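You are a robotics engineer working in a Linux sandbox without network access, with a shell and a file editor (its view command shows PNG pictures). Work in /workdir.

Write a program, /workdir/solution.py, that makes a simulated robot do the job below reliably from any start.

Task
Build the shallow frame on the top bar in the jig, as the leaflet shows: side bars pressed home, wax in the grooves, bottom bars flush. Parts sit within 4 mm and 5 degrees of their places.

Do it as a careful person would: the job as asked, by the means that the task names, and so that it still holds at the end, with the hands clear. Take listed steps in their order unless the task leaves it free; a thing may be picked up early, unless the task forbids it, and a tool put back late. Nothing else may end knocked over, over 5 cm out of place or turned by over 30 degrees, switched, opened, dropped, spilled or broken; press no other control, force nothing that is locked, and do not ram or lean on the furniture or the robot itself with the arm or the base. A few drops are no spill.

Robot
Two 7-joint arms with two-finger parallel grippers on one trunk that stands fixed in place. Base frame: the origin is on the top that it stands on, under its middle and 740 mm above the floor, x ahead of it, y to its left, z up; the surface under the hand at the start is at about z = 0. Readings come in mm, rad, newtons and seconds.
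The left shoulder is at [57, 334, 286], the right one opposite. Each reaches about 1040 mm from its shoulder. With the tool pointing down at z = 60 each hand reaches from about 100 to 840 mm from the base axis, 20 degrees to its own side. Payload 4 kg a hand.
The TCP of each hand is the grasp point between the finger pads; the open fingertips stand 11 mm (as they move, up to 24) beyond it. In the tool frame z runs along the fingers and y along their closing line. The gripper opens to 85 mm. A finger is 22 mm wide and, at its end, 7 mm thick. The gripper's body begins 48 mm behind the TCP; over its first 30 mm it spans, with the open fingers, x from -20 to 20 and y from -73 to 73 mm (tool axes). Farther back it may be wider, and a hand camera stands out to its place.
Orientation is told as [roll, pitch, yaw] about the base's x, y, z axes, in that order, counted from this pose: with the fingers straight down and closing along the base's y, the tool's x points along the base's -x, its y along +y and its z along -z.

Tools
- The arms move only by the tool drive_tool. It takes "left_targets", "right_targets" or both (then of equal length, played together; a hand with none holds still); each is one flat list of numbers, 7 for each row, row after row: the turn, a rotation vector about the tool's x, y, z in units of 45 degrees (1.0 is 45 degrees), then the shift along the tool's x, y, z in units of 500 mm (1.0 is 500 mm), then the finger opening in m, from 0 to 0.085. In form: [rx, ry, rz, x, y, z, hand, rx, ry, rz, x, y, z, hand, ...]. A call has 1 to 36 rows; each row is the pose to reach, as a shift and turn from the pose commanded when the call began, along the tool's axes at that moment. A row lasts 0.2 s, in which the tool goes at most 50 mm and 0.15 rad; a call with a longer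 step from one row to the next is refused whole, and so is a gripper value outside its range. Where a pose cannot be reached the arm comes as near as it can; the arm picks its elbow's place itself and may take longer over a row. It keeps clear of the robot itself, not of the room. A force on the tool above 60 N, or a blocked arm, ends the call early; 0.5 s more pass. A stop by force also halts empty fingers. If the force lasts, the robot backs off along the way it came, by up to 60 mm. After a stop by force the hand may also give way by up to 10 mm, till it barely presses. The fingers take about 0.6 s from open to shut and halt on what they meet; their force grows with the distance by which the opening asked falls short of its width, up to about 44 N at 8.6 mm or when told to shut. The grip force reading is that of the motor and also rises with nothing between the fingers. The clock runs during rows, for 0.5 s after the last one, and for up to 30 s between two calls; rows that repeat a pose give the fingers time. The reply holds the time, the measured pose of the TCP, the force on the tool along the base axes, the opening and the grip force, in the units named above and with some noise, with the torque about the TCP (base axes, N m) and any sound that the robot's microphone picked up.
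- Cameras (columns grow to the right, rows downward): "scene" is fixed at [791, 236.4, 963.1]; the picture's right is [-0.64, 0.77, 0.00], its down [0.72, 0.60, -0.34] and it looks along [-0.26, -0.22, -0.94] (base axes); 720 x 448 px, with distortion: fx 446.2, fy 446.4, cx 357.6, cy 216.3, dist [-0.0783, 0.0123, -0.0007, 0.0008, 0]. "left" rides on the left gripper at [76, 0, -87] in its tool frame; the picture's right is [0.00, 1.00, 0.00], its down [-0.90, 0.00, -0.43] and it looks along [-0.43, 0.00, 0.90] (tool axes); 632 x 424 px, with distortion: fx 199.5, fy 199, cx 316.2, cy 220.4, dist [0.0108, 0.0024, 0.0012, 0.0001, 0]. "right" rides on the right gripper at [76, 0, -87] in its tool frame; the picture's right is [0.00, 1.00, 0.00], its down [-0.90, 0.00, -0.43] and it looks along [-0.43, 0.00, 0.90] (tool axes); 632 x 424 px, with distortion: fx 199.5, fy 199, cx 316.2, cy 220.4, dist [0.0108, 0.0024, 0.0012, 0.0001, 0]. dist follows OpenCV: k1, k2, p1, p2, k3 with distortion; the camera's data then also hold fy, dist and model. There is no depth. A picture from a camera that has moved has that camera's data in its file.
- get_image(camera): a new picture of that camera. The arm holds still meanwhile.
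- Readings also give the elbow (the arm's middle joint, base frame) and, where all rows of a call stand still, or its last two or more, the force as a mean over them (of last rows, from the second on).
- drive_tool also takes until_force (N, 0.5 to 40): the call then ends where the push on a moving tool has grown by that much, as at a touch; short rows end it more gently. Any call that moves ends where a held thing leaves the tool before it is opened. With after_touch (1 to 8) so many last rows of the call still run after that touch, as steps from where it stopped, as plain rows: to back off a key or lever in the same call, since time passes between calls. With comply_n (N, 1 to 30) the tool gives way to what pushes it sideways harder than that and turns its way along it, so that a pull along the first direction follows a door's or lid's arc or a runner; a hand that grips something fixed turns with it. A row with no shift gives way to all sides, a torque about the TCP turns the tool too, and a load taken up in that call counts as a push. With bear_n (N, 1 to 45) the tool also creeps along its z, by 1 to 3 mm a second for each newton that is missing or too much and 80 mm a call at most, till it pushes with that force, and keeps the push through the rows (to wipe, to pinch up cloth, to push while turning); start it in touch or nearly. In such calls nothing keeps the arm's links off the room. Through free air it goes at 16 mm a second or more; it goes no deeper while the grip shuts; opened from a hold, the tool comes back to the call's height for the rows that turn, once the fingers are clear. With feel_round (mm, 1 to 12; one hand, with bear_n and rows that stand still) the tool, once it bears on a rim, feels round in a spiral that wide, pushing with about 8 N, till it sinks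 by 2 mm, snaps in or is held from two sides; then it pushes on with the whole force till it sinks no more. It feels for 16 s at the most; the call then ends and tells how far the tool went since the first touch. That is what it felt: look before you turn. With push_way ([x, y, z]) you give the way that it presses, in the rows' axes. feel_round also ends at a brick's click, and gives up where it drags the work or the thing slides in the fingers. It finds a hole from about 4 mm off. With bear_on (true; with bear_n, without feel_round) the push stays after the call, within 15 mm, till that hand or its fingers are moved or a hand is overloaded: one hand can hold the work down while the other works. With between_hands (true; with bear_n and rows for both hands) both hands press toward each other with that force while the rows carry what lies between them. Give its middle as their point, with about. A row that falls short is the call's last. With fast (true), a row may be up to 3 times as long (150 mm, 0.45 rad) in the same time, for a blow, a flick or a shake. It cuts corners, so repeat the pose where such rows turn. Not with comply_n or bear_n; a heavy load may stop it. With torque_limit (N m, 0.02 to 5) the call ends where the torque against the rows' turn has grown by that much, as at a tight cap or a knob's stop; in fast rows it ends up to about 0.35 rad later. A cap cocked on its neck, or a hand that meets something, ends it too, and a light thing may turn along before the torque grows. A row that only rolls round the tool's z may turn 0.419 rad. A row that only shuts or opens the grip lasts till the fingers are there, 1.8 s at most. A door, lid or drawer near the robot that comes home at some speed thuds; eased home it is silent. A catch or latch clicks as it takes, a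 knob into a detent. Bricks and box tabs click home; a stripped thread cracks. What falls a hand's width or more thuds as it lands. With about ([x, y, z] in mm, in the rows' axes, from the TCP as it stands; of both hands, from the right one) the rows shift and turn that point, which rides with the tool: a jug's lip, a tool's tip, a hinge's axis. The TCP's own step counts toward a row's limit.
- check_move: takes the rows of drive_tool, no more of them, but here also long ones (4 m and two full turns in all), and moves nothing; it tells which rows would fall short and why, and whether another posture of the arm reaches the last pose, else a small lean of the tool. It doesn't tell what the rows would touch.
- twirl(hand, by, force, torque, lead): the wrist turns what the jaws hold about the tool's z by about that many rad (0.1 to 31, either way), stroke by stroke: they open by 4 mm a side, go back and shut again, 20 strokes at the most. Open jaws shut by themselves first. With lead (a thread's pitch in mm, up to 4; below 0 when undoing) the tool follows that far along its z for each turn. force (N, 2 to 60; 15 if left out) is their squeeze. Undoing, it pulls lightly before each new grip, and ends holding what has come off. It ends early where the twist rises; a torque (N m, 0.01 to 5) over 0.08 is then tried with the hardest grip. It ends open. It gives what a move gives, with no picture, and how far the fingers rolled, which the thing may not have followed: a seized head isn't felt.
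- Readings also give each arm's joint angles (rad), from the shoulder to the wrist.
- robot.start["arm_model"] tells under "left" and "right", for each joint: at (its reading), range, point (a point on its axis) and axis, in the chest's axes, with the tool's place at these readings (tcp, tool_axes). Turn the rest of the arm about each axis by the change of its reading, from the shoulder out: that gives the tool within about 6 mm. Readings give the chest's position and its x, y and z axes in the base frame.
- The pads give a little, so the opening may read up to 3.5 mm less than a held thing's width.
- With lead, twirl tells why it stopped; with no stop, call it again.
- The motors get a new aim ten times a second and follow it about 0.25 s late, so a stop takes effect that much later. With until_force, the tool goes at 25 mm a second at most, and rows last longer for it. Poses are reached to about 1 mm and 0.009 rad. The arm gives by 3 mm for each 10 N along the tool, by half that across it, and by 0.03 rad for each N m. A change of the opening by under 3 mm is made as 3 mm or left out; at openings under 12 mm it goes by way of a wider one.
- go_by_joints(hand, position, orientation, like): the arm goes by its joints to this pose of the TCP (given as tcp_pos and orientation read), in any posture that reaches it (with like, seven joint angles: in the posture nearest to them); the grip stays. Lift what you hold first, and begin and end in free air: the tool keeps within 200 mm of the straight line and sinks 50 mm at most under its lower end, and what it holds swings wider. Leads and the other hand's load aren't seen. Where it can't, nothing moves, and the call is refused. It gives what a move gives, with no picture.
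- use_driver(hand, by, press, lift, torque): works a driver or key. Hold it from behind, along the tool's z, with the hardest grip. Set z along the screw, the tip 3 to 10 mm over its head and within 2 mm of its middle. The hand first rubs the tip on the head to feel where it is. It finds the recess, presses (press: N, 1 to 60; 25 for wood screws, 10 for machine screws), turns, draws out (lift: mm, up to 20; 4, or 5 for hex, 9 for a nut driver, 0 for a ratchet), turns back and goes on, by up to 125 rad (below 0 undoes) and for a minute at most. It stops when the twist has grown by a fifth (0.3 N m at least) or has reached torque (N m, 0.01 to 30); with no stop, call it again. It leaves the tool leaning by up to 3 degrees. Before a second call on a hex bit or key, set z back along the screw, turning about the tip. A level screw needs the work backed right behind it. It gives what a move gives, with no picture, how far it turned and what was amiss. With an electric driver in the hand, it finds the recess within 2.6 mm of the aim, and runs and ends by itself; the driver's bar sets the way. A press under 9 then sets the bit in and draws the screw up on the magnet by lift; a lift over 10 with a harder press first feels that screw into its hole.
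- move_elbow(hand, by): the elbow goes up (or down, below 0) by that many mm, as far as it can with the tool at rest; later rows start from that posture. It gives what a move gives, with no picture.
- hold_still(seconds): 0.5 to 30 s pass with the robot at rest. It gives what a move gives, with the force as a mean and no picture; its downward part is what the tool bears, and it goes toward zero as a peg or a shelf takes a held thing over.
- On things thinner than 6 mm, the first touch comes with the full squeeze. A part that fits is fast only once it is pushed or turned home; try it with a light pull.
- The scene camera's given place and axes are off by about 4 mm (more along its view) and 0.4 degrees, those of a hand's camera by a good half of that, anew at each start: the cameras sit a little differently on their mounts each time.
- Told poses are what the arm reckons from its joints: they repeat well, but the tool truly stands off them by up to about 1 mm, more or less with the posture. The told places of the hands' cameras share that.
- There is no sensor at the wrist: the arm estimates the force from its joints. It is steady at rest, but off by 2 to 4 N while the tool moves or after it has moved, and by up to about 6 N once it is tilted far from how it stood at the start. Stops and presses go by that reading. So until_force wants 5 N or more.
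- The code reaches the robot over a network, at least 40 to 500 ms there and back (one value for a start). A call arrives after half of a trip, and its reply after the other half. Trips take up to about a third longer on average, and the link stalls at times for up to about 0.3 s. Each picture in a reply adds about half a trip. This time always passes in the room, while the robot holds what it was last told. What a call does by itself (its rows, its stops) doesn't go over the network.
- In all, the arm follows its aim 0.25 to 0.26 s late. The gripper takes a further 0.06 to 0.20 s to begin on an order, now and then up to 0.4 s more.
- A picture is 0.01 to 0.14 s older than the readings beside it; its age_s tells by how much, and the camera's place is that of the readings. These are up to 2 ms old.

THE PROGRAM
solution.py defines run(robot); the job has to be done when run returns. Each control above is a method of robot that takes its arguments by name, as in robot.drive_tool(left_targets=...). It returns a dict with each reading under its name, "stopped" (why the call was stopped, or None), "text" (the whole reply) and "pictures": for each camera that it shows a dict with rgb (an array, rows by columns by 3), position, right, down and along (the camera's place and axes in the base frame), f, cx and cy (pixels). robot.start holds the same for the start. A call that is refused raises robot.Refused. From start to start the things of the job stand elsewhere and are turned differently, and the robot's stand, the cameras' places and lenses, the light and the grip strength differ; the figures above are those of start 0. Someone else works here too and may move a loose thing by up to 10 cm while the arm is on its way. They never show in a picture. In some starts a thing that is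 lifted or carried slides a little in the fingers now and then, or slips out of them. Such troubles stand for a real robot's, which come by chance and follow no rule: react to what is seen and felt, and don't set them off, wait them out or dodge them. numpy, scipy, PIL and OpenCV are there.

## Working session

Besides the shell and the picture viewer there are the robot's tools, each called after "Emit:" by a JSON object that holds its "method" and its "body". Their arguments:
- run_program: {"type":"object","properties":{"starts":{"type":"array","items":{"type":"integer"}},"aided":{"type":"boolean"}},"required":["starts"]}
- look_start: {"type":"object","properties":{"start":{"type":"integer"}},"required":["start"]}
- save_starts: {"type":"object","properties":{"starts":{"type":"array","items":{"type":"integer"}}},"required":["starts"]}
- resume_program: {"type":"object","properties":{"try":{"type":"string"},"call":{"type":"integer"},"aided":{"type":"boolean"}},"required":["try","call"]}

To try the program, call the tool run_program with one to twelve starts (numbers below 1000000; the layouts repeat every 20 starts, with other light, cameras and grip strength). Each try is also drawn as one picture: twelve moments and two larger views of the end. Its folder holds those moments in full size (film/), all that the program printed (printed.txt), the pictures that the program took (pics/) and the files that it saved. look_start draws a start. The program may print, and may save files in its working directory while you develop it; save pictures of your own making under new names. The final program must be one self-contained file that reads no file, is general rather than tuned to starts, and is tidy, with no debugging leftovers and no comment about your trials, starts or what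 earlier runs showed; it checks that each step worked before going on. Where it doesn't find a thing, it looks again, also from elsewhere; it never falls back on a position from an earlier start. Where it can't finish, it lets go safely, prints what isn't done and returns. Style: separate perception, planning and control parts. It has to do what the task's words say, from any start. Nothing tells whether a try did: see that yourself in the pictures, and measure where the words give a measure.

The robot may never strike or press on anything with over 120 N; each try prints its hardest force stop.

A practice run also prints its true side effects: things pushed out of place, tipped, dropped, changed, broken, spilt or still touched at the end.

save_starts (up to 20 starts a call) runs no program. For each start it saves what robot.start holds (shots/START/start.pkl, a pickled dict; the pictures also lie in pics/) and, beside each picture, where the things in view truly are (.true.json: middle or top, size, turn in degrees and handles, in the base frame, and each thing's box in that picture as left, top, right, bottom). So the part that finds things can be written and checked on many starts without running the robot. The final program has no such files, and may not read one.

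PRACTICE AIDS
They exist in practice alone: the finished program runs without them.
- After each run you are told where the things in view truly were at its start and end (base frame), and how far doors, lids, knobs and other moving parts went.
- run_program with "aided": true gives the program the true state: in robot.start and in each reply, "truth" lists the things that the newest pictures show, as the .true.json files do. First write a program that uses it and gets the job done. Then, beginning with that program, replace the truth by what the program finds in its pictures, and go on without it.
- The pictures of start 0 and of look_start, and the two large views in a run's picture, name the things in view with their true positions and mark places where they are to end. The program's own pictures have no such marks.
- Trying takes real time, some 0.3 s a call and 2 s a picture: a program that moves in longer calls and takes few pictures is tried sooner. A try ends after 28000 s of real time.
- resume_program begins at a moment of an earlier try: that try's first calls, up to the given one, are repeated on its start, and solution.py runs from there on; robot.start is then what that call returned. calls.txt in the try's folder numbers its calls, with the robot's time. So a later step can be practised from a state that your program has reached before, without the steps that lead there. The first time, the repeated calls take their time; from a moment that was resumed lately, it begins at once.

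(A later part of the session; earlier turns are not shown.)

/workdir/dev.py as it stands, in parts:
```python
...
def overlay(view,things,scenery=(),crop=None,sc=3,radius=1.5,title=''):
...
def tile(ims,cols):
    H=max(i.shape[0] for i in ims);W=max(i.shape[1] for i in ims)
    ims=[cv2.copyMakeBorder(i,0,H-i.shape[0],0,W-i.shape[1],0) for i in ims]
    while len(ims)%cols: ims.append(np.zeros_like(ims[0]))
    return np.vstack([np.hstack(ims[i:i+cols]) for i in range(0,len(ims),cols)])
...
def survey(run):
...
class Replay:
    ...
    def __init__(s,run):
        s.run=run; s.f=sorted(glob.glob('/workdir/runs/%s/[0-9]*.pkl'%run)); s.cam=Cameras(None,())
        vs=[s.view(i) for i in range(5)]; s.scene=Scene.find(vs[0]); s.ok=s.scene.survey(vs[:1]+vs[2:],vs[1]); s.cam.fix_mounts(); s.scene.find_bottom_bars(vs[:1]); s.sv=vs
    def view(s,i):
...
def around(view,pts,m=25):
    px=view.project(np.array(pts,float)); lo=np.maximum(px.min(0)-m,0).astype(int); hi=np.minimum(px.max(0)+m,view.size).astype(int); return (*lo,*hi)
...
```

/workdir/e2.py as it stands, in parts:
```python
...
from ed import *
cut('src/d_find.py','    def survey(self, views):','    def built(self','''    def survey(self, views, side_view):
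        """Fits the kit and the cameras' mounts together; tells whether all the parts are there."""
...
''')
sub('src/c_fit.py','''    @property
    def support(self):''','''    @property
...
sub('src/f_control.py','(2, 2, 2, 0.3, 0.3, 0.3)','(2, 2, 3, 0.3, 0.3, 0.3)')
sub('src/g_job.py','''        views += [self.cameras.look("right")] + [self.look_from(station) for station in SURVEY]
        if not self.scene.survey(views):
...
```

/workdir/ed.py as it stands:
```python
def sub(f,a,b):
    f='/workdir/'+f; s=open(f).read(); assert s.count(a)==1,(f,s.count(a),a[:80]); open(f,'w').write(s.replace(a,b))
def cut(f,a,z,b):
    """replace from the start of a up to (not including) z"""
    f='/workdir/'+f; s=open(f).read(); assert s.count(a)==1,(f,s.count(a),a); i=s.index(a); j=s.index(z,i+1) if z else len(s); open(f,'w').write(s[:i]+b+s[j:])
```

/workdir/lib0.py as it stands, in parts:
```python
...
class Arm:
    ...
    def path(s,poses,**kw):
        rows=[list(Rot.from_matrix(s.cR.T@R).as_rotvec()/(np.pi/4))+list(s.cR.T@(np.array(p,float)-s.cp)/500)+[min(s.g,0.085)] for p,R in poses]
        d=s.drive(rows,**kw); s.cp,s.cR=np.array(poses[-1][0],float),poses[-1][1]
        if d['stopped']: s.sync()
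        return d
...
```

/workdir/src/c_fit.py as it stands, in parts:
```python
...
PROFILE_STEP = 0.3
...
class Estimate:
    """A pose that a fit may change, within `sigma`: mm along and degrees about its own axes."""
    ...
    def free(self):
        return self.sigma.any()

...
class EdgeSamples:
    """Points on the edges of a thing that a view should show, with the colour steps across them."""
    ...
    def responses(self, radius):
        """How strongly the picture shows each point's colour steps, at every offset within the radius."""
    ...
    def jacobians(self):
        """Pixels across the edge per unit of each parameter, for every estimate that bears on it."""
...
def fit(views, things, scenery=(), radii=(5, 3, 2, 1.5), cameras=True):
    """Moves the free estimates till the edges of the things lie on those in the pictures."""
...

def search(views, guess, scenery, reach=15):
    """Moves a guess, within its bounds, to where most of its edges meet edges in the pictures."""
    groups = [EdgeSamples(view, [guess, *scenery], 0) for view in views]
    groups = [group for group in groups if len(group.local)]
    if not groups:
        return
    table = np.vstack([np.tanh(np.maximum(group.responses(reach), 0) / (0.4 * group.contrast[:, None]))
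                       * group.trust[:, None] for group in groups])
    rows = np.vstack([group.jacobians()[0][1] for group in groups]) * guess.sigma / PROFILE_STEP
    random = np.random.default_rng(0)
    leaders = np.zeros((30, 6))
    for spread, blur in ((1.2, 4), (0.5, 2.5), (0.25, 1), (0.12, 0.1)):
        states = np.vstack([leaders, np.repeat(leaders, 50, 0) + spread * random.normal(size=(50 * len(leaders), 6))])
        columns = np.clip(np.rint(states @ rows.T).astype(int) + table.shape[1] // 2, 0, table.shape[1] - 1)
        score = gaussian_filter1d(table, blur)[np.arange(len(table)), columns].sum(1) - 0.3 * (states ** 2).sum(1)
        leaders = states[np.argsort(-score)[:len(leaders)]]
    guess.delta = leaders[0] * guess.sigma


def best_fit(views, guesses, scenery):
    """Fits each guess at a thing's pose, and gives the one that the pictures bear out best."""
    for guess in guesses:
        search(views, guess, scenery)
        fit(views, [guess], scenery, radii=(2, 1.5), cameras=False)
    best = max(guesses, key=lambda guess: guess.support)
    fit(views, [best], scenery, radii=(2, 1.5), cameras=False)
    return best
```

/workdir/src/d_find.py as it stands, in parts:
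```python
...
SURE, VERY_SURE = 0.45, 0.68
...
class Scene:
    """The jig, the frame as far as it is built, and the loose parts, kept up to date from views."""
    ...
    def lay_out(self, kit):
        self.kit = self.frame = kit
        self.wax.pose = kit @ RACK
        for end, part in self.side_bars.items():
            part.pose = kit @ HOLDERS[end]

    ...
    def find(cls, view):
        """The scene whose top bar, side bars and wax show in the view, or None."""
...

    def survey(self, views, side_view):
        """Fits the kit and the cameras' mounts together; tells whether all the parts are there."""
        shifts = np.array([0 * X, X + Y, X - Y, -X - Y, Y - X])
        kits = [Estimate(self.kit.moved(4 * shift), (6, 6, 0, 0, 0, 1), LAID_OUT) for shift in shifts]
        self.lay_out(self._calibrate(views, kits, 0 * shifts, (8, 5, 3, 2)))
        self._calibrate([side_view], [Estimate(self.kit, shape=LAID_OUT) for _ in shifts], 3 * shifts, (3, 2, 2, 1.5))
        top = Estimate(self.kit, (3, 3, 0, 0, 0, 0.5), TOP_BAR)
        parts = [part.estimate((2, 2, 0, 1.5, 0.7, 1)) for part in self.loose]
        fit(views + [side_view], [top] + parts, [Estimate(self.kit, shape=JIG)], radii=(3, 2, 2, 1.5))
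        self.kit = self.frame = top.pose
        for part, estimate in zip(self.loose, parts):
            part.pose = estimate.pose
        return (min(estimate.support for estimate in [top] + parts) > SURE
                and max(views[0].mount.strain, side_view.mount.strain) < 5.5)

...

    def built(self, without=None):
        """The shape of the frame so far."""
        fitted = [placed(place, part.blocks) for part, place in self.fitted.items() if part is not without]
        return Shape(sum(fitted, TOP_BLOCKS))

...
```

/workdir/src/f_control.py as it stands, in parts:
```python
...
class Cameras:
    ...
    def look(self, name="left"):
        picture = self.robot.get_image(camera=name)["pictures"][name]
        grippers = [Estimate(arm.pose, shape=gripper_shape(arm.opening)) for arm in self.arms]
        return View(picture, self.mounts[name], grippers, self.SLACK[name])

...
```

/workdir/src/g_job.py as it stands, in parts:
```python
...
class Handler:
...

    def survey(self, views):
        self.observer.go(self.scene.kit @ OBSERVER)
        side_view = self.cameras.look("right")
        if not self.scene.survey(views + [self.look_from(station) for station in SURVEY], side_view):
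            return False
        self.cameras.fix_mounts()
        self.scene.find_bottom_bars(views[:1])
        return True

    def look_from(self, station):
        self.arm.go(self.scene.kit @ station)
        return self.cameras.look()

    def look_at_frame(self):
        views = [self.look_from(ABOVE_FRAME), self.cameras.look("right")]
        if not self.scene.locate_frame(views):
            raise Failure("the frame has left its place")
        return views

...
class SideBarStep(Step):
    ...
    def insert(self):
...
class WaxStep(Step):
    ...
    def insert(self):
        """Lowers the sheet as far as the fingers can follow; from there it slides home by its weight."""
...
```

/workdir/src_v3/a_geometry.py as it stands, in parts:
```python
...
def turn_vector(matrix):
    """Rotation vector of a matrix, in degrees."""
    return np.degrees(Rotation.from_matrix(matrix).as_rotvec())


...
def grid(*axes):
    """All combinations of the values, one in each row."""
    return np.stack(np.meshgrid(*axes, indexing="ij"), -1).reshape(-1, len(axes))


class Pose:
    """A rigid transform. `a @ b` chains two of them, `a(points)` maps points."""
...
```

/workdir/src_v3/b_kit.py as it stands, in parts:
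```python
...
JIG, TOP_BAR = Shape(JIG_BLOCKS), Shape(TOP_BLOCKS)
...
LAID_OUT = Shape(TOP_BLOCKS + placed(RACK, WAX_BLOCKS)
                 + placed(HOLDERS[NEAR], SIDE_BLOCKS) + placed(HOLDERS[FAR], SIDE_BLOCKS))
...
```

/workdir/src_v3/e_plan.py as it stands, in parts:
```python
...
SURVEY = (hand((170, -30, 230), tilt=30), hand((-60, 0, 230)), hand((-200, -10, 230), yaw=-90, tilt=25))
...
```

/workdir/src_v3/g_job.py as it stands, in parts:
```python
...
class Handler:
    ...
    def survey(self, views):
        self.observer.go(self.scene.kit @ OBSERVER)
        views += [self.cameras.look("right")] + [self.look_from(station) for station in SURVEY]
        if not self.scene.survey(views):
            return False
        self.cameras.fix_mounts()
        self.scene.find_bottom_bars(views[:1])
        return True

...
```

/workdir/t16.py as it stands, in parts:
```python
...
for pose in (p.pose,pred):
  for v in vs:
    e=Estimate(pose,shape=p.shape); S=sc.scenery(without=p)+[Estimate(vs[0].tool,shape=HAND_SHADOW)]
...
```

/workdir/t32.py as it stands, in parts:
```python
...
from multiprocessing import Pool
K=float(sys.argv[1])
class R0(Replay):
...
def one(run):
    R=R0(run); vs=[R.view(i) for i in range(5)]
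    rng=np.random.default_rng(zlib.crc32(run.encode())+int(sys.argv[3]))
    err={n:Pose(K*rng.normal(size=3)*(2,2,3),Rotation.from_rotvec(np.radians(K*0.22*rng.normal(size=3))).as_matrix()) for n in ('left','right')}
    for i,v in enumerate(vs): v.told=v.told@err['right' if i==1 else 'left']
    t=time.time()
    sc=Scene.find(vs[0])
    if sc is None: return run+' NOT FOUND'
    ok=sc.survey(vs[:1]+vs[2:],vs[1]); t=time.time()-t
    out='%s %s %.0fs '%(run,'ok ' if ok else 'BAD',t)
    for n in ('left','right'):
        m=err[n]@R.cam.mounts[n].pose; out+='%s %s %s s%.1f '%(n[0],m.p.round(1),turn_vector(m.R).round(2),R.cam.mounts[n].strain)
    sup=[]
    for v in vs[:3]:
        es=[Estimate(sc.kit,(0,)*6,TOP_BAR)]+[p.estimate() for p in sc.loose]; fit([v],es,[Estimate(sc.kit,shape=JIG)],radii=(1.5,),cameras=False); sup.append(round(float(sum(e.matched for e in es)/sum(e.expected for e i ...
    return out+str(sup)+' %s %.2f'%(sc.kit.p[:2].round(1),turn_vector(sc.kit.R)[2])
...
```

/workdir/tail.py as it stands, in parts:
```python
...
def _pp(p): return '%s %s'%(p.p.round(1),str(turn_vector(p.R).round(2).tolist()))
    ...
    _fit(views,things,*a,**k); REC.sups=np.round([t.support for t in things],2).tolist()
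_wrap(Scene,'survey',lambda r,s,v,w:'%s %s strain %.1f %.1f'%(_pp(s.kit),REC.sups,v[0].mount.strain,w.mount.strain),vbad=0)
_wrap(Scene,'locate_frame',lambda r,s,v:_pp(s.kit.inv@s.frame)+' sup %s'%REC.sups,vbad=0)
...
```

```bash
cd /workdir && OMP_NUM_THREADS=1 python t32.py 0 '03[1256]' 0 > s0.txt; for s in 1 2 3; do OMP_NUM_THREADS=1 python t32.py 1.5 '03[1256]' $s > s$s.txt; done; cat > t33.py <<'EOF'
import re,sys,numpy as np
def rd(f):
    d={}
    for l in open(f):
        k=l.split()[0]; v=[float(x) for x in re.findall(r'-?\d+\.\d*',l.split(' ',1)[1])]; d[k]=(l.strip(),v)
    return d
a=rd('s0.txt')
for f in sys.argv[1:]:
    b=rd(f)
    for k in a:
        if len(b[k][1])!=len(a[k][1]): print(b[k][0]); continue
        e=abs(np.array(a[k][1])-b[k][1])
        if 'BAD' in b[k][0] or e[[0,1,2,7,8,9]].max()>2.5 or e[14:17].max()>0.06 or e[17:19].max()>1: print(a[k][0]); print(b[k][0]); print()
EOF
python t33.py s1.txt s2.txt s3.txt
```

```text
031_start18 ok  3s l [ 1.6 -2.   2.3] [-0.28 -0.18 -0.18] s2.0 r [2.9 1.4 1.9] [-0.06 -0.15  0.1 ] s1.8 [0.95, 0.88, 0.9] [529.8  33.3] -0.03
031_start18 BAD 2s l [ 2.1 -2.4  2.5] [-0.32 -0.24 -0.17] s4.0 r [-9.9 -0.6 16.1] [0.67 1.67 0.98] s7.8 [0.95, 0.68, 0.9] [529.8  33.5] -0.08

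031_start3 ok  3s l [0.5 2.7 1.9] [-0.12 -0.25 -0.22] s1.9 r [ 1.4 -2.2  1. ] [0.24 0.08 0.02] s1.6 [0.95, 0.82, 0.91] [578.6  31.6] -0.04
031_start3 ok  2s l [0.5 3.2 2. ] [-0.08 -0.21 -0.28] s4.1 r [0.8 0.8 0.9] [ 0.45  0.14 -0.12] s3.0 [0.95, 0.82, 0.91] [578.9  31.7] 0.03

032_start44 ok  2s l [ 1.8  3.3 -0.8] [-0.03  0.02  0.03] s1.9 r [ 0.7 -1.   1.5] [ 0.02 -0.06  0.16] s1.0 [0.89, 0.86, 0.86] [580.   32.7] 0.16
032_start44 ok  2s l [ 1.7  3.5 -0.9] [-0.01  0.02  0.03] s2.8 r [-0.3  1.8  1.2] [0.28 0.01 0.09] s2.7 [0.9, 0.83, 0.86] [580.   32.5] 0.16

032_start45 ok  3s l [2.7 0.2 2.6] [ 0.02 -0.13  0.1 ] s1.7 r [ 1.4  0.4 -0.7] [-0.01 -0.1   0.09] s0.9 [0.92, 0.8, 0.9] [580.2  32.1] -0.02
032_start45 ok  2s l [2.5 0.1 2.7] [-0.   -0.16  0.17] s3.2 r [ 2.2 -2.5 -0.3] [-0.22 -0.19  0.23] s2.7 [0.92, 0.79, 0.9] [580.1  31.9] -0.10

032_start46 ok  2s l [ 0.3  2.2 -3.4] [ 0.1  -0.03  0.05] s1.7 r [0.2 0.6 1.1] [-0.04 -0.05  0.09] s0.6 [0.93, 0.82, 0.9] [579.5  32.3] 0.00
032_start46 ok  2s l [ 0.4  2.  -3.3] [ 0.09 -0.01  0.02] s4.0 r [ -1.8  -2.7 -12.1] [-0.03 -0.26 -0.04] s3.9 [0.93, 0.55, 0.91] [579.5  32.4] 0.03

032_start47 ok  3s l [ 1.4 -1.3 -0.8] [ 0.08  0.11 -0.34] s1.6 r [-1.6 -0.6  1.1] [-0.18 -0.11 -0.22] s1.4 [0.89, 0.83, 0.92] [580.3  32.3] -0.03
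032_start47 ok  2s l [ 1.5 -1.1 -0.7] [ 0.09  0.14 -0.36] s1.4 r [  4.5   0.9 -10.6] [-0.7  -0.45 -0.25] s2.8 [0.89, 0.4, 0.93] [580.4  32.5] 0.01

032_start48 ok  2s l [2.5 1.1 1.7] [ 0.13  0.03 -0.  ] s1.6 r [ 0.6  0.7 -5.3] [-0.13  0.12 -0.07] s1.9 [0.92, 0.83, 0.87] [580.   31.2] 0.01
032_start48 BAD 2s l [3.  1.  1.9] [ 0.12 -0.02 -0.02] s3.8 r [-9.  -5.6  9.9] [0.21 1.7  0.76] s7.6 [0.91, 0.59, 0.87] [580.1  31.4] -0.00

035_start42 ok  3s l [ 2.9  1.9 -0.8] [ 0.06  0.08 -0.1 ] s1.8 r [ 3.1 -2.1 -0.7] [ 0.05 -0.15 -0.04] s2.0 [0.93, 0.89, 0.89] [579.2  32.3] -0.05
035_start42 BAD 3s l [ 2.8  1.5 -0.5] [ 0.04  0.04 -0.  ] s4.0 r [-7.2 -5.3 13.5] [0.66 1.45 0.7 ] s6.7 [0.94, 0.66, 0.89] [579.1  32.2] -0.15

035_start43 ok  2s l [-1.   1.9 -1.5] [-0.18 -0.1   0.04] s1.4 r [ 2.2 -1.   2.9] [ 0.03 -0.22  0.12] s1.8 [0.89, 0.84, 0.88] [579.3  32.9] -0.03
035_start43 ok  2s l [-4.8 -2.6 -5.7] [-0.01 -0.09 -0.2 ] s3.9 r [-2.7 -2.3 -0.4] [ 0.42 -0.12 -0.22] s3.8 [0.9, 0.82, 0.88] [572.3  28.4] 0.14

036_start142 ok  3s l [-2.2  0.5 -0.7] [-0.01 -0.29 -0.64] s2.6 r [ 5.5 -2.  -4.4] [-0.09 -0.27  0.11] s3.4 [0.91, 0.89, 0.94] [578.4  33.6] -0.22
036_start142 BAD 3s l [1.2 3.7 3.7] [-0.29 -0.02 -0.27] s3.1 r [ 9.2 -2.  -5.9] [-0.43 -0.24  0.38] s5.1 [0.93, 0.58, 0.93] [585.2  39.3] -0.36

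036_start149 ok  2s l [ 1.1  0.5 -0.2] [-0.28  0.37 -0.02] s1.7 r [ 1.7 -2.  -1.1] [-0.18  0.14  0.28] s1.8 [0.92, 0.87, 0.91] [580.   32.1] -0.03
036_start149 BAD 2s l [1.4 0.4 0. ] [-0.3   0.38 -0.05] s2.9 r [-8.1 -2.5 12.4] [0.56 1.7  0.76] s7.4 [0.92, 0.67, 0.91] [580.1  32.4] -0.00

036_start150 ok  3s l [ 1.9 -0.5 -1.2] [-0.07  0.06 -0.53] s2.1 r [ 1.2 -0.3 -0.8] [ 0.26 -0.13  0.21] s1.3 [0.92, 0.82, 0.89] [580.3  31.6] -0.10
036_start150 BAD 3s l [-2.3  8.4  8.5] [-0.44  0.35 -0.36] s2.2 r [ 1.4 -2.2  2.7] [ 0.07 -0.2   0.22] s2.4 [0.93, 0.52, 0.87] [595.7  29.5] -0.06

031_start18 ok  3s l [ 1.6 -2.   2.3] [-0.28 -0.18 -0.18] s2.0 r [2.9 1.4 1.9] [-0.06 -0.15  0.1 ] s1.8 [0.95, 0.88, 0.9] [529.8  33.3] -0.03
031_start18 ok  2s l [ 1.9 -1.8  2.4] [-0.27 -0.13 -0.27] s2.0 r [2.7 4.4 2.3] [ 0.2  -0.07 -0.08] s3.0 [0.94, 0.86, 0.9] [530.1  33.6] 0.07

031_start3 ok  3s l [0.5 2.7 1.9] [-0.12 -0.25 -0.22] s1.9 r [ 1.4 -2.2  1. ] [0.24 0.08 0.02] s1.6 [0.95, 0.82, 0.91] [578.6  31.6] -0.04
031_start3 ok  2s l [-4.3 -2.6 -2.6] [-0.11 -0.1  -0.4 ] s3.3 r [-3.7 -4.8 -2.5] [ 0.51  0.19 -0.23] s4.5 [0.94, 0.81, 0.91] [571.7  27.1] 0.13

031_start34 ok  3s l [-0.1 -0.4  1.3] [0.03 0.06 0.15] s0.7 r [ 2.9  0.6 -4.4] [-0.08  0.05 -0.26] s2.3 [0.96, 0.84, 0.91] [479.5  32.4] 0.05
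031_start34 ok  2s l [-0.1 -0.2  1.3] [0.06 0.03 0.16] s1.7 r [ 1.6  3.3 -5.2] [ 0.14  0.13 -0.32] s4.3 [0.96, 0.83, 0.91] [479.4  32.2] 0.02

032_start40 ok  2s l [ 2.2  0.  -1.6] [0.17 0.17 0.09] s1.5 r [ 2.   2.1 -2.9] [-0.19 -0.14  0.22] s2.1 [0.95, 0.87, 0.91] [580.8  32. ] 0.07
032_start40 ok  2s l [-10.1  -2.5   0.7] [-0.13  0.12 -0.02] s4.6 r [-2.2 -4.2 11.9] [ 0.64  0.83 -0.  ] s4.7 [0.95, 0.39, 0.92] [581.8  19.3] 0.14

032_start41 ok  3s l [-0.6  0.7  2.8] [ 0.05 -0.11  0.11] s1.2 r [ 2.5 -0.8  6. ] [ 0.05 -0.38 -0.11] s2.7 [0.93, 0.8, 0.92] [579.5  32.3] 0.07
032_start41 ok  2s l [-0.4  0.7  2.9] [ 0.06 -0.12  0.1 ] s1.9 r [-1.  -2.4 -7.4] [ 0.19 -0.44 -0.22] s1.4 [0.93, 0.52, 0.92] [579.6  32.4] 0.08

032_start44 ok  2s l [ 1.8  3.3 -0.8] [-0.03  0.02  0.03] s1.9 r [ 0.7 -1.   1.5] [ 0.02 -0.06  0.16] s1.0 [0.89, 0.86, 0.86] [580.   32.7] 0.16
032_start44 ok  2s l [ 2.1  3.4 -0.8] [-0.03 -0.01  0.03] s1.8 r [ 1.7 -3.7  1.5] [-0.26 -0.16  0.26] s2.4 [0.89, 0.87, 0.86] [580.1  32.7] 0.15

035_start40 ok  2s l [ 2.2 -0.3 -1.6] [0.12 0.18 0.08] s1.5 r [ 1.7  2.2 -2.6] [-0.15 -0.09  0.23] s1.9 [0.95, 0.86, 0.91] [580.7  32. ] 0.07
035_start40 ok  2s l [ 2.3 -0.8 -1.4] [0.05 0.2  0.08] s3.6 r [-10.2  -0.4  11.1] [0.38 1.68 0.93] s5.4 [0.95, 0.65, 0.91] [580.8  32.2] 0.09

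035_start42 ok  3s l [ 2.9  1.9 -0.8] [ 0.06  0.08 -0.1 ] s1.8 r [ 3.1 -2.1 -0.7] [ 0.05 -0.15 -0.04] s2.0 [0.93, 0.89, 0.89] [579.2  32.3] -0.05
035_start42 BAD 2s l [ 3.3  1.5 -0.5] [ 0.02  0.07 -0.07] s2.0 r [-6.3 -6.6 13.3] [0.46 1.38 0.7 ] s7.7 [0.94, 0.65, 0.9] [579.3  32.6] -0.09

035_start45 ok  2s l [2.8 0.6 2.8] [ 0.06 -0.09  0.04] s1.7 r [ 1.5 -0.1  0.1] [-0.14 -0.06  0.09] s0.9 [0.9, 0.8, 0.89] [580.5  32.3] 0.06
035_start45 BAD 2s l [3.4 0.2 2.9] [-0.01 -0.13 -0.03] s4.0 r [-10.4  -0.4   8.9] [0.31 1.36 0.88] s8.9 [0.89, 0.57, 0.9] [580.7  32.6] 0.09

036_start142 ok  3s l [-2.2  0.5 -0.7] [-0.01 -0.29 -0.64] s2.6 r [ 5.5 -2.  -4.4] [-0.09 -0.27  0.11] s3.4 [0.91, 0.89, 0.94] [578.4  33.6] -0.22
036_start142 BAD 3s l [ 2.3 -3.3 -4.3] [ 0.02 -0.11 -0.47] s4.5 r [ 9.  -5.4 -5.9] [ 0.1  -0.08  0.15] s5.8 [0.94, 0.83, 0.94] [573.1  39.2] -0.27

036_start147 ok  3s l [ 2.  -0.6 -4.7] [-0.12  0.13  0.  ] s2.0 r [ 3.4  1.  -0.1] [-0.31 -0.27 -0.11] s2.3 [0.89, 0.89, 0.91] [580.5  30.8] -0.05
036_start147 ok  2s l [ 2.3 -1.1 -4.3] [-0.15  0.12  0.  ] s3.4 r [-4.  -2.4 15.7] [0.39 1.13 0.39] s4.8 [0.89, 0.66, 0.9] [580.5  31. ] -0.05

031_start12 ok  2s l [0.8 1.6 0.2] [-0.12  0.22 -0.02] s1.2 r [ 0.3  0.  -3.4] [ 0.07  0.1  -0.22] s1.4 [0.96, 0.9, 0.9] [480.4  32.1] -0.01
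031_start12 BAD 2s l [1.3 1.  0.9] [-0.17  0.25 -0.09] s3.9 r [-11.1   1.8   9.5] [0.96 1.73 0.34] s10.7 [0.95, 0.65, 0.9] [480.7  32.5] 0.06

031_start18 ok  3s l [ 1.6 -2.   2.3] [-0.28 -0.18 -0.18] s2.0 r [2.9 1.4 1.9] [-0.06 -0.15  0.1 ] s1.8 [0.95, 0.88, 0.9] [529.8  33.3] -0.03
031_start18 BAD 2s l [ 2.3 -2.6  2.6] [-0.32 -0.24 -0.21] s2.2 r [-7.8 -2.3 16.8] [0.58 1.47 0.98] s8.6 [0.94, 0.64, 0.9] [529.8  33.7] -0.04

031_start3 ok  3s l [0.5 2.7 1.9] [-0.12 -0.25 -0.22] s1.9 r [ 1.4 -2.2  1. ] [0.24 0.08 0.02] s1.6 [0.95, 0.82, 0.91] [578.6  31.6] -0.04
031_start3 BAD 2s l [0.7 2.1 2.2] [-0.15 -0.24 -0.26] s4.9 r [-10.4   1.8  14.3] [0.04 1.54 1.01] s8.5 [0.94, 0.32, 0.9] [578.6  31.9] -0.01

031_start34 ok  3s l [-0.1 -0.4  1.3] [0.03 0.06 0.15] s0.7 r [ 2.9  0.6 -4.4] [-0.08  0.05 -0.26] s2.3 [0.96, 0.84, 0.91] [479.5  32.4] 0.05
031_start34 ok  2s l [-0.1 -0.6  1.3] [0.02 0.05 0.17] s2.2 r [ 4.  -3.5 -3.7] [-0.41 -0.03 -0.12] s3.6 [0.96, 0.85, 0.91] [479.4  32.4] 0.02

032_start40 ok  2s l [ 2.2  0.  -1.6] [0.17 0.17 0.09] s1.5 r [ 2.   2.1 -2.9] [-0.19 -0.14  0.22] s2.1 [0.95, 0.87, 0.91] [580.8  32. ] 0.07
032_start40 BAD 2s l [ 2.5 -0.9 -1.3] [0.07 0.17 0.08] s3.5 r [-8.2  0.5 10.5] [0.48 1.39 0.87] s9.1 [0.95, 0.67, 0.92] [580.8  32.4] 0.07

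032_start44 ok  2s l [ 1.8  3.3 -0.8] [-0.03  0.02  0.03] s1.9 r [ 0.7 -1.   1.5] [ 0.02 -0.06  0.16] s1.0 [0.89, 0.86, 0.86] [580.   32.7] 0.16
032_start44 ok  2s l [ 2.2  3.2 -0.8] [-0.04 -0.02  0.06] s2.7 r [ -2.6  -1.8 -10.9] [ 0.35 -0.09  0.03] s2.8 [0.89, 0.64, 0.86] [580.   32.8] 0.12

032_start49 ok  3s l [-1.6  0.  -2.2] [-0.05 -0.09 -0.18] s1.3 r [2.7 0.  4.8] [-0.01 -0.12 -0.02] s2.1 [0.86, 0.83, 0.89] [579.4  32.5] -0.05
032_start49 BAD 2s l [1.2 4.4 1. ] [-0.27  0.34  0.13] s2.5 r [ 1.   0.8 -5.9] [-0.08  0.19  0.08] s2.9 [0.88, 0.54, 0.88] [586.   38.3] -0.08

035_start40 ok  2s l [ 2.2 -0.3 -1.6] [0.12 0.18 0.08] s1.5 r [ 1.7  2.2 -2.6] [-0.15 -0.09  0.23] s1.9 [0.95, 0.86, 0.91] [580.7  32. ] 0.07
035_start40 ok  2s l [ 2.4 -0.4 -1.5] [0.12 0.18 0.08] s1.7 r [ -1.7  -2.8 -15.2] [-0.27 -0.12  0.26] s3.1 [0.95, 0.61, 0.91] [580.7  32.1] 0.07

035_start43 ok  2s l [-1.   1.9 -1.5] [-0.18 -0.1   0.04] s1.4 r [ 2.2 -1.   2.9] [ 0.03 -0.22  0.12] s1.8 [0.89, 0.84, 0.88] [579.3  32.9] -0.03
035_start43 BAD 2s l [-0.8  1.6 -1.4] [-0.2  -0.12  0.08] s5.5 r [ 2.6 -1.1  2.7] [ 0.02 -0.27  0.16] s3.2 [0.89, 0.83, 0.88] [579.3  33. ] -0.08

035_start54 ok  2s l [ 1.3  2.4 -2. ] [-0.22 -0.15 -0.26] s2.0 r [ 0.1 -0.6  6.4] [ 0.02 -0.19 -0.1 ] s2.3 [0.96, 0.85, 0.89] [480.3  31.3] 0.14
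035_start54 BAD 2s l [-0.7  3.4 -2.2] [-0.08  1.08 -1.46] s5.8 r [ 1.2  2.3 10.9] [-0.04  0.68 -1.38] s7.4 [0.96, 0.89, 0.24] [480.5  37.2] 1.86

036_start142 ok  3s l [-2.2  0.5 -0.7] [-0.01 -0.29 -0.64] s2.6 r [ 5.5 -2.  -4.4] [-0.09 -0.27  0.11] s3.4 [0.91, 0.89, 0.94] [578.4  33.6] -0.22
036_start142 ok  2s l [-2.5  0.3 -0.7] [-0.02 -0.29 -0.62] s5.1 r [ 5.   0.9 -4.6] [ 0.2  -0.24  0.02] s5.0 [0.91, 0.87, 0.94] [578.3  33.4] -0.23

036_start143 ok  2s l [ 0.4 -1.6 -3.4] [-0.24  0.1   0.03] s1.7 r [ 0.9  3.3 -4.4] [ 0.   -0.1  -0.07] s2.3 [0.84, 0.83, 0.86] [580.2  32. ] -0.05
036_start143 ok  2s l [ 0.7 -0.9 -3.3] [-0.17  0.14 -0.06] s4.9 r [ 0.6  6.3 -3.6] [ 0.28  0.01 -0.26] s2.2 [0.84, 0.81, 0.86] [580.5  32.3] 0.05

036_start145 ok  2s l [ 3.   0.9 -5.1] [-0.1   0.29  0.02] s2.5 r [ 0.2 -0.7 -1.1] [-0.18 -0.22 -0.05] s1.1 [0.92, 0.76, 0.94] [580.3  31.8] 0.00
036_start145 ok  2s l [-10.8   1.3  -5.2] [-0.14  0.33 -0.01] s5.4 r [ 0.1  3.  14.9] [-0.37 -1.12  0.42] s4.8 [0.93, 0.3, 0.94] [581.   18.2] 0.04
```

```bash
cd /workdir && cat > e3.py <<'EOF'
import sys; sys.path.insert(0,'/workdir')
from ed import *
cut('src/d_find.py','    def survey(self, views, side_view):','    def built(self','''    def survey(self, views):
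        """Fits the kit and the cameras' mounts together; tells whether all the parts are there."""
        whole, jig = Estimate(self.kit, (6, 6, 0, 0, 0, 1), LAID_OUT), Estimate(self.kit, shape=JIG)
        for view in views:
            view.mount.delta = np.zeros(6)
        for view in views:
            align(view, whole.prior, LAID_OUT, [jig])
        fit(views, [whole], [jig], radii=(2, 2, 2, 1.5))
        self.lay_out(whole.pose)
        top = Estimate(self.kit, (3, 3, 0, 0, 0, 0.5), TOP_BAR)
        parts = [part.estimate((2, 2, 0, 1.5, 0.7, 1)) for part in self.loose]
        fit(views, [top] + parts, [Estimate(self.kit, shape=JIG)], radii=(3, 2, 2, 1.5))
        self.kit = self.frame = top.pose
        for part, estimate in zip(self.loose, parts):
            part.pose = estimate.pose
        return min(estimate.support for estimate in [top] + parts) > SURE and all(view.mount.strain < 7 for view in views)

''')
cut('src/c_fit.py','def search(views, guess, scenery, reach=15):','def best_fit(','''def search(views, thing, scenery, free, reach=15):
    """Moves the free estimate, within its bounds, till most of the thing's edges meet edges in the pictures."""
    groups = [EdgeSamples(view, [thing, *scenery], 0) for view in views]
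    groups = [group for group in groups if len(group.local)]
    if not groups:
        return
    table = np.vstack([np.tanh(np.maximum(group.responses(reach), 0) / (0.4 * group.contrast[:, None]))
                       * group.trust[:, None] for group in groups])
    rows = np.vstack([dict(group.jacobians())[free] for group in groups]) * free.sigma / PROFILE_STEP
    random = np.random.default_rng(0)
    leaders = np.zeros((30, 6))
    for spread, blur in ((1.2, 4), (0.5, 2.5), (0.25, 1), (0.12, 0.1)):
        states = np.vstack([leaders, np.repeat(leaders, 50, 0) + spread * random.normal(size=(50 * len(leaders), 6))])
        columns = np.clip(np.rint(states @ rows.T).astype(int) + table.shape[1] // 2, 0, table.shape[1] - 1)
        score = gaussian_filter1d(table, blur)[np.arange(len(table)), columns].sum(1) - 0.3 * (states ** 2).sum(1)
        leaders = states[np.argsort(-score)[:len(leaders)]]
    free.delta = leaders[0] * free.sigma


def align(view, pose, shape, scenery):
    """Sets a view's slack, however far that takes it, so that the model covers the picture."""
    slack, thing = view.slack, Estimate(pose, shape=shape)
    view.slack = Estimate(Pose(), (6, 6, 6, 0.3, 0.3, 0.5))
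    search([view], thing, scenery, view.slack)
    slack.delta, view.slack = view.slack.delta, slack


''')
sub('src/c_fit.py','search(views, guess, scenery)\n','search(views, guess, scenery, guess)\n')
sub('src/g_job.py','''        side_view = self.cameras.look("right")
        if not self.scene.survey(views + [self.look_from(station) for station in SURVEY], side_view):
''','''        views += [self.cameras.look("right")] + [self.look_from(station) for station in SURVEY]
        if not self.scene.survey(views):
''')
sub('dev.py','s.ok=s.scene.survey(vs[:1]+vs[2:],vs[1]);','s.ok=s.scene.survey(vs);')
sub('tail.py',"lambda r,s,v,w:'%s %s strain %.1f %.1f'%(_pp(s.kit),REC.sups,v[0].mount.strain,w.mount.strain)","lambda r,s,v:'%s %s strain %.1f %.1f'%(_pp(s.kit),REC.sups,v[0].mount.strain,v[1].mount.strain)")
sub('t32.py','sc.survey(vs[:1]+vs[2:],vs[1])','sc.survey(vs)')
sub('t32.py','for v in vs[:3]:','for v in vs:')
sub('t33.py','e[14:17].max()>0.06 or e[17:19].max()>1','e[14:19].max()>0.08 or e[19:21].max()>1')
sub('t33.py','e[[0,1,2,7,8,9]].max()>2.5','e[[0,1,2,7,9]].max()>2.5')
EOF
python e3.py; OMP_NUM_THREADS=1 python t32.py 0 '03[1256]' 0 > s0.txt; cat s0.txt | tail -12; for s in 1 2 3; do OMP_NUM_THREADS=1 python t32.py 1.5 '03[1256]' $s > s$s.txt; done; python t33.py s1.txt s2.txt s3.txt
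```

```text
035_start52 ok  1s l [ 2.4 -0.1 -1.4] [-0.44  0.02 -0.15] s2.0 r [ 1.9  0.  -3.9] [-0.21 -0.06  0.19] s1.9 [0.97, 0.83, 0.94, 0.98, 0.9] [480.1  33.4] 0.00
035_start54 ok  2s l [ 1.4  2.3 -2. ] [-0.23 -0.16 -0.25] s2.0 r [ 0.1 -0.6  6.3] [ 0.02 -0.2  -0.09] s2.2 [0.96, 0.86, 0.9, 0.96, 0.9] [480.3  31.4] 0.12
036_start141 ok  1s l [0.6 0.3 3.4] [ 0.24 -0.23 -0.11] s1.6 r [0.9 0.4 4.8] [ 0.1  -0.17 -0.22] s2.0 [0.94, 0.84, 0.91, 0.97, 0.9] [580.3  31.9] 0.04
036_start142 ok  2s l [-2.2  0.5 -0.7] [-0.   -0.29 -0.65] s2.6 r [ 5.5 -1.9 -4.3] [-0.08 -0.26  0.1 ] s3.4 [0.91, 0.89, 0.94, 0.97, 0.95] [578.4  33.6] -0.21
036_start143 ok  2s l [ 0.4 -1.6 -3.4] [-0.25  0.1   0.03] s1.7 r [ 1.2  3.3 -4.4] [-0.01 -0.12 -0.1 ] s2.4 [0.84, 0.82, 0.86, 0.96, 0.84] [580.3  32. ] -0.05
036_start145 ok  2s l [ 3.   0.9 -5.1] [-0.08  0.27  0.03] s2.5 r [ 0.1 -0.7 -1.3] [-0.17 -0.22 -0.04] s1.1 [0.91, 0.77, 0.86, 0.96, 0.8] [580.1  31.7] -0.02
036_start146 ok  1s l [-0.4  1.3  4.4] [ 0.27  0.26 -0.17] s2.1 r [ 0.4 -1.7 -0.2] [-0.1   0.13  0.02] s1.1 [0.92, 0.87, 0.91, 0.97, 0.89] [579.2  31.7] -0.07
036_start147 ok  2s l [ 2.1 -0.6 -4.9] [-0.12  0.1  -0.  ] s2.0 r [ 3.3  1.3 -0.2] [-0.28 -0.28 -0.11] s2.2 [0.88, 0.89, 0.91, 0.95, 0.83] [580.5  30.7] -0.05
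036_start148 ok  1s l [ 1.2 -0.9  0.1] [-0.24  0.25 -0.12] s1.4 r [ 2.1 -1.   3.8] [-0.07  0.14  0.07] s1.8 [0.93, 0.87, 0.92, 0.97, 0.91] [579.4  31.9] -0.10
036_start149 ok  1s l [ 1.1  0.5 -0.2] [-0.28  0.37 -0.02] s1.7 r [ 1.8 -1.9 -1. ] [-0.17  0.13  0.27] s1.8 [0.92, 0.86, 0.92, 0.96, 0.91] [580.   32.1] -0.03
036_start150 ok  2s l [ 1.8 -0.5 -1.2] [-0.07  0.06 -0.53] s2.1 r [ 1.2 -0.3 -0.8] [ 0.26 -0.13  0.21] s1.4 [0.92, 0.82, 0.89, 0.97, 0.91] [580.3  31.6] -0.11
036_start151 ok  2s l [ 1.5 -1.1  5.8] [-0.06 -0.23  0.02] s2.3 r [ 0.7 -0.7  0.5] [-0.14  0.02  0.03] s0.7 [0.88, 0.81, 0.9, 0.96, 0.81] [579.3  32.2] 0.04
031_start18 ok  2s l [ 1.6 -2.   2.3] [-0.28 -0.18 -0.18] s2.0 r [2.9 1.3 2. ] [-0.07 -0.15  0.1 ] s1.8 [0.95, 0.89, 0.9, 0.96, 0.85] [529.8  33.3] -0.03
031_start18 BAD 2s l [ 2.  -2.5  2.5] [-0.33 -0.24 -0.16] s3.9 r [-9.9 -0.4 16. ] [0.68 1.66 0.98] s7.7 [0.94, 0.69, 0.9, 0.95, 0.85] [529.8  33.5] -0.08

035_start42 ok  2s l [ 2.8  1.9 -0.8] [ 0.06  0.09 -0.1 ] s1.8 r [ 3.  -2.2 -0.6] [ 0.05 -0.15 -0.04] s2.0 [0.93, 0.89, 0.89, 0.97, 0.86] [579.2  32.2] -0.05
035_start42 ok  2s l [ 2.8  1.4 -0.5] [0.02 0.04 0.01] s3.9 r [-7.4 -5.2 13.4] [0.66 1.46 0.71] s6.8 [0.94, 0.66, 0.89, 0.96, 0.85] [579.1  32.2] -0.16

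036_start150 ok  2s l [ 1.8 -0.5 -1.2] [-0.07  0.06 -0.53] s2.1 r [ 1.2 -0.3 -0.8] [ 0.26 -0.13  0.21] s1.4 [0.92, 0.82, 0.89, 0.97, 0.91] [580.3  31.6] -0.11
036_start150 ok  2s l [-2.6  8.3  8.2] [-0.46  0.35 -0.31] s2.4 r [2.5 3.4 6.4] [-0.56 -0.39  0.43] s4.2 [0.92, 0.82, 0.87, 0.96, 0.23] [595.6  29.4] -0.10

032_start40 ok  1s l [ 2.2 -0.  -1.6] [0.16 0.17 0.1 ] s1.5 r [ 1.9  2.2 -3. ] [-0.18 -0.15  0.23] s2.1 [0.95, 0.86, 0.91, 0.97, 0.84] [580.8  32. ] 0.06
032_start40 BAD 1s l [ 2.5 -0.8 -1.3] [0.09 0.17 0.06] s4.6 r [-6.8 -0.7 13.1] [0.59 1.41 0.81] s8.1 [0.95, 0.65, 0.92, 0.97, 0.84] [580.8  32.4] 0.10

032_start48 ok  1s l [2.7 1.2 1.7] [ 0.13  0.03 -0.02] s1.6 r [ 0.8  0.5 -5.1] [-0.14  0.11 -0.08] s1.9 [0.92, 0.83, 0.87, 0.97, 0.87] [580.1  31.3] 0.02
032_start48 BAD 1s l [3.1 0.7 1.8] [ 0.09 -0.04  0.  ] s3.1 r [-10.9  -3.2   6.9] [0.24 1.73 0.79] s7.9 [0.91, 0.61, 0.87, 0.97, 0.87] [579.9  31.4] -0.03

035_start42 ok  2s l [ 2.8  1.9 -0.8] [ 0.06  0.09 -0.1 ] s1.8 r [ 3.  -2.2 -0.6] [ 0.05 -0.15 -0.04] s2.0 [0.93, 0.89, 0.89, 0.97, 0.86] [579.2  32.2] -0.05
035_start42 BAD 2s l [ 3.3  1.5 -0.5] [ 0.02  0.07 -0.07] s2.0 r [-6.4 -6.5 13.1] [0.45 1.38 0.69] s7.7 [0.94, 0.66, 0.9, 0.95, 0.85] [579.3  32.7] -0.08

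036_start143 ok  2s l [ 0.4 -1.6 -3.4] [-0.25  0.1   0.03] s1.7 r [ 1.2  3.3 -4.4] [-0.01 -0.12 -0.1 ] s2.4 [0.84, 0.82, 0.86, 0.96, 0.84] [580.3  32. ] -0.05
036_start143 BAD 1s l [ 0.8 -2.4 -3. ] [-0.31  0.05  0.05] s4.0 r [-8.6 -2.  10.2] [0.46 1.38 0.82] s7.8 [0.84, 0.6, 0.85, 0.95, 0.84] [580.2  32.3] -0.10

032_start40 ok  1s l [ 2.2 -0.  -1.6] [0.16 0.17 0.1 ] s1.5 r [ 1.9  2.2 -3. ] [-0.18 -0.15  0.23] s2.1 [0.95, 0.86, 0.91, 0.97, 0.84] [580.8  32. ] 0.06
032_start40 BAD 1s l [ 2.6 -0.8 -1.3] [0.08 0.18 0.06] s3.5 r [-8.2  0.7 10.5] [0.49 1.4  0.85] s9.1 [0.95, 0.67, 0.92, 0.97, 0.84] [580.9  32.4] 0.10

032_start49 ok  2s l [-1.7 -0.2 -2.2] [-0.07 -0.09 -0.16] s1.3 r [2.6 0.4 4.6] [ 0.02 -0.11 -0.04] s2.0 [0.86, 0.82, 0.89, 0.96, 0.78] [579.3  32.5] -0.07
032_start49 BAD 2s l [-1.3 -0.4 -1.4] [-0.04 -0.05 -0.24] s3.9 r [-11.3  -0.5  16.1] [0.6  1.65 0.9 ] s11.0 [0.85, 0.58, 0.83, 0.95, 0.78] [579.6  32.9] 0.01

035_start40 ok  2s l [ 2.2 -0.4 -1.6] [0.12 0.18 0.09] s1.5 r [ 1.7  2.1 -2.7] [-0.15 -0.1   0.24] s1.9 [0.95, 0.86, 0.91, 0.98, 0.82] [580.7  32. ] 0.07
035_start40 BAD 1s l [ 2.5 -1.1 -1.5] [0.05 0.13 0.12] s1.4 r [-9.5 -2.6  7.7] [-0.03  1.37  1.15] s8.8 [0.95, 0.65, 0.91, 0.98, 0.82] [580.6  32.2] 0.01

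036_start141 ok  1s l [0.6 0.3 3.4] [ 0.24 -0.23 -0.11] s1.6 r [0.9 0.4 4.8] [ 0.1  -0.17 -0.22] s2.0 [0.94, 0.84, 0.91, 0.97, 0.9] [580.3  31.9] 0.04
036_start141 BAD 1s l [ 0.8 -0.2  3.6] [ 0.19 -0.27 -0.07] s3.6 r [-9.7 -2.2 18.7] [0.74 1.47 0.5 ] s7.7 [0.94, 0.68, 0.91, 0.97, 0.9] [580.2  32. ] -0.01

036_start147 ok  2s l [ 2.1 -0.6 -4.9] [-0.12  0.1  -0.  ] s2.0 r [ 3.3  1.3 -0.2] [-0.28 -0.28 -0.11] s2.2 [0.88, 0.89, 0.91, 0.95, 0.83] [580.5  30.7] -0.05
036_start147 BAD 2s l [ 2.5 -1.1 -4.6] [-0.17  0.05  0.04] s3.4 r [-5.1 -0.7 12.9] [0.37 1.06 0.46] s7.1 [0.89, 0.68, 0.91, 0.95, 0.82] [580.5  30.9] -0.12
```

```bash
cd /workdir && rm -f v/a.png && cat > t34.py <<'EOF'
exec(open('t32.py').read().split('def one')[0].replace('K=float(sys.argv[1])','K=1.5'))
ims=[]
for run,seed in (('031_start18',1),('032_start40',2),('036_start150',1)):
    R=R0(run); vs=[R.view(i) for i in range(5)]
    rng=np.random.default_rng(zlib.crc32(run.encode())+seed)
    err={n:Pose(K*rng.normal(size=3)*(2,2,3),Rotation.from_rotvec(np.radians(K*0.22*rng.normal(size=3))).as_matrix()) for n in ('left','right')}
    for i,v in enumerate(vs): v.told=v.told@err['right' if i==1 else 'left']
    sc=Scene.find(vs[0]); print(run,sc.kit.p,turn_vector(sc.kit.R),[(e.p,turn_vector(e.R)) for e in err.values()])
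    jig=Estimate(sc.kit,shape=JIG); w=Estimate(sc.kit,shape=LAID_OUT)
    for v in vs:
        align(v,sc.kit,LAID_OUT,[jig]); fit([v],[w],[jig],radii=(1.5,),cameras=False)
        print('  ',v.slack.delta[:3],np.degrees(v.slack.delta[3:]),w.support)
    v=vs[4 if run=='036_start150' else 1]
    ims.append(overlay(v,[w],[jig],around(v,sc.kit(grid((-250,250),(-80,20),(0,150))),10),sc=3))
cv2.imwrite('v/a.png',tile(ims,3))
EOF
python t34.py
```

```text
031_start18 [531.03  37.05   0.  ] [ 0.    0.   -0.43] [(array([ 1.03,  0.56, -3.02]), array([-0.63,  0.16,  0.62])), (array([-4.87, -0.12,  6.39]), array([ 0.15, -0.05,  0.15]))]
   [-1.08 -3.67  4.18] [ 0.01  0.3  -0.07] 0.7486350567397126
   [ 7.43 -1.02  2.39] [0.04 0.26 0.92] 0.5907059996912788
   [ 0.57 -2.36  4.32] [ 0.26  0.17 -0.22] 0.6160741715758118
   [ 2.58 -8.09 13.36] [ 0.29 -0.05 -0.28] 0.6417997062822197
   [ 0.83 -7.36  1.67] [ 0.01 -0.47 -0.88] 0.51434512708267
032_start40 [579.73  20.08   0.  ] [0.   0.   0.23] [(array([-3.69, -2.88, -6.15]), array([-0.23, -0.33, -0.58])), (array([ 5.01, -1.46,  5.57]), array([ 0.76,  0.55, -0.35]))]
   [-1.12  1.92  3.05] [0.51 0.15 0.02] 0.787078998529656
   [-22.     3.52  -1.91] [-0.64  0.48  0.72] 0.5720857396063871
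   [-0.75 -0.24  4.53] [-0.11 -0.47  0.27] 0.5834624478564202
   [ 0.41 -0.79  5.24] [ 0.15 -0.59 -0.3 ] 0.7659084685143288
   [ 8.28 10.11 12.77] [-0.17  0.14  0.02] 0.3356119579193692
036_start150 [601.14  30.77  -0.  ] [0.   0.   0.13] [(array([-2.42, 11.16, 12.88]), array([-0.32,  0.5 , -0.55])), (array([ 4.93, -1.47,  3.04]), array([-0.08,  0.21,  0.01]))]
   [ 2.25  1.51 -1.05] [ 0.07 -0.13 -0.51] 0.7901278491112075
   [ 1.09 14.96  3.85] [-0.19 -0.74 -0.07] 0.5304704005086056
   [3.93 0.52 1.96] [ 0.13 -0.08 -0.26] 0.4961529596075733
   [1.62 1.58 1.65] [ 0.23 -0.07 -0.14] 0.7848373126513825
   [ 4.68 -3.09  0.65] [ 0.45 -0.05  0.01] 0.1724415606400128
```

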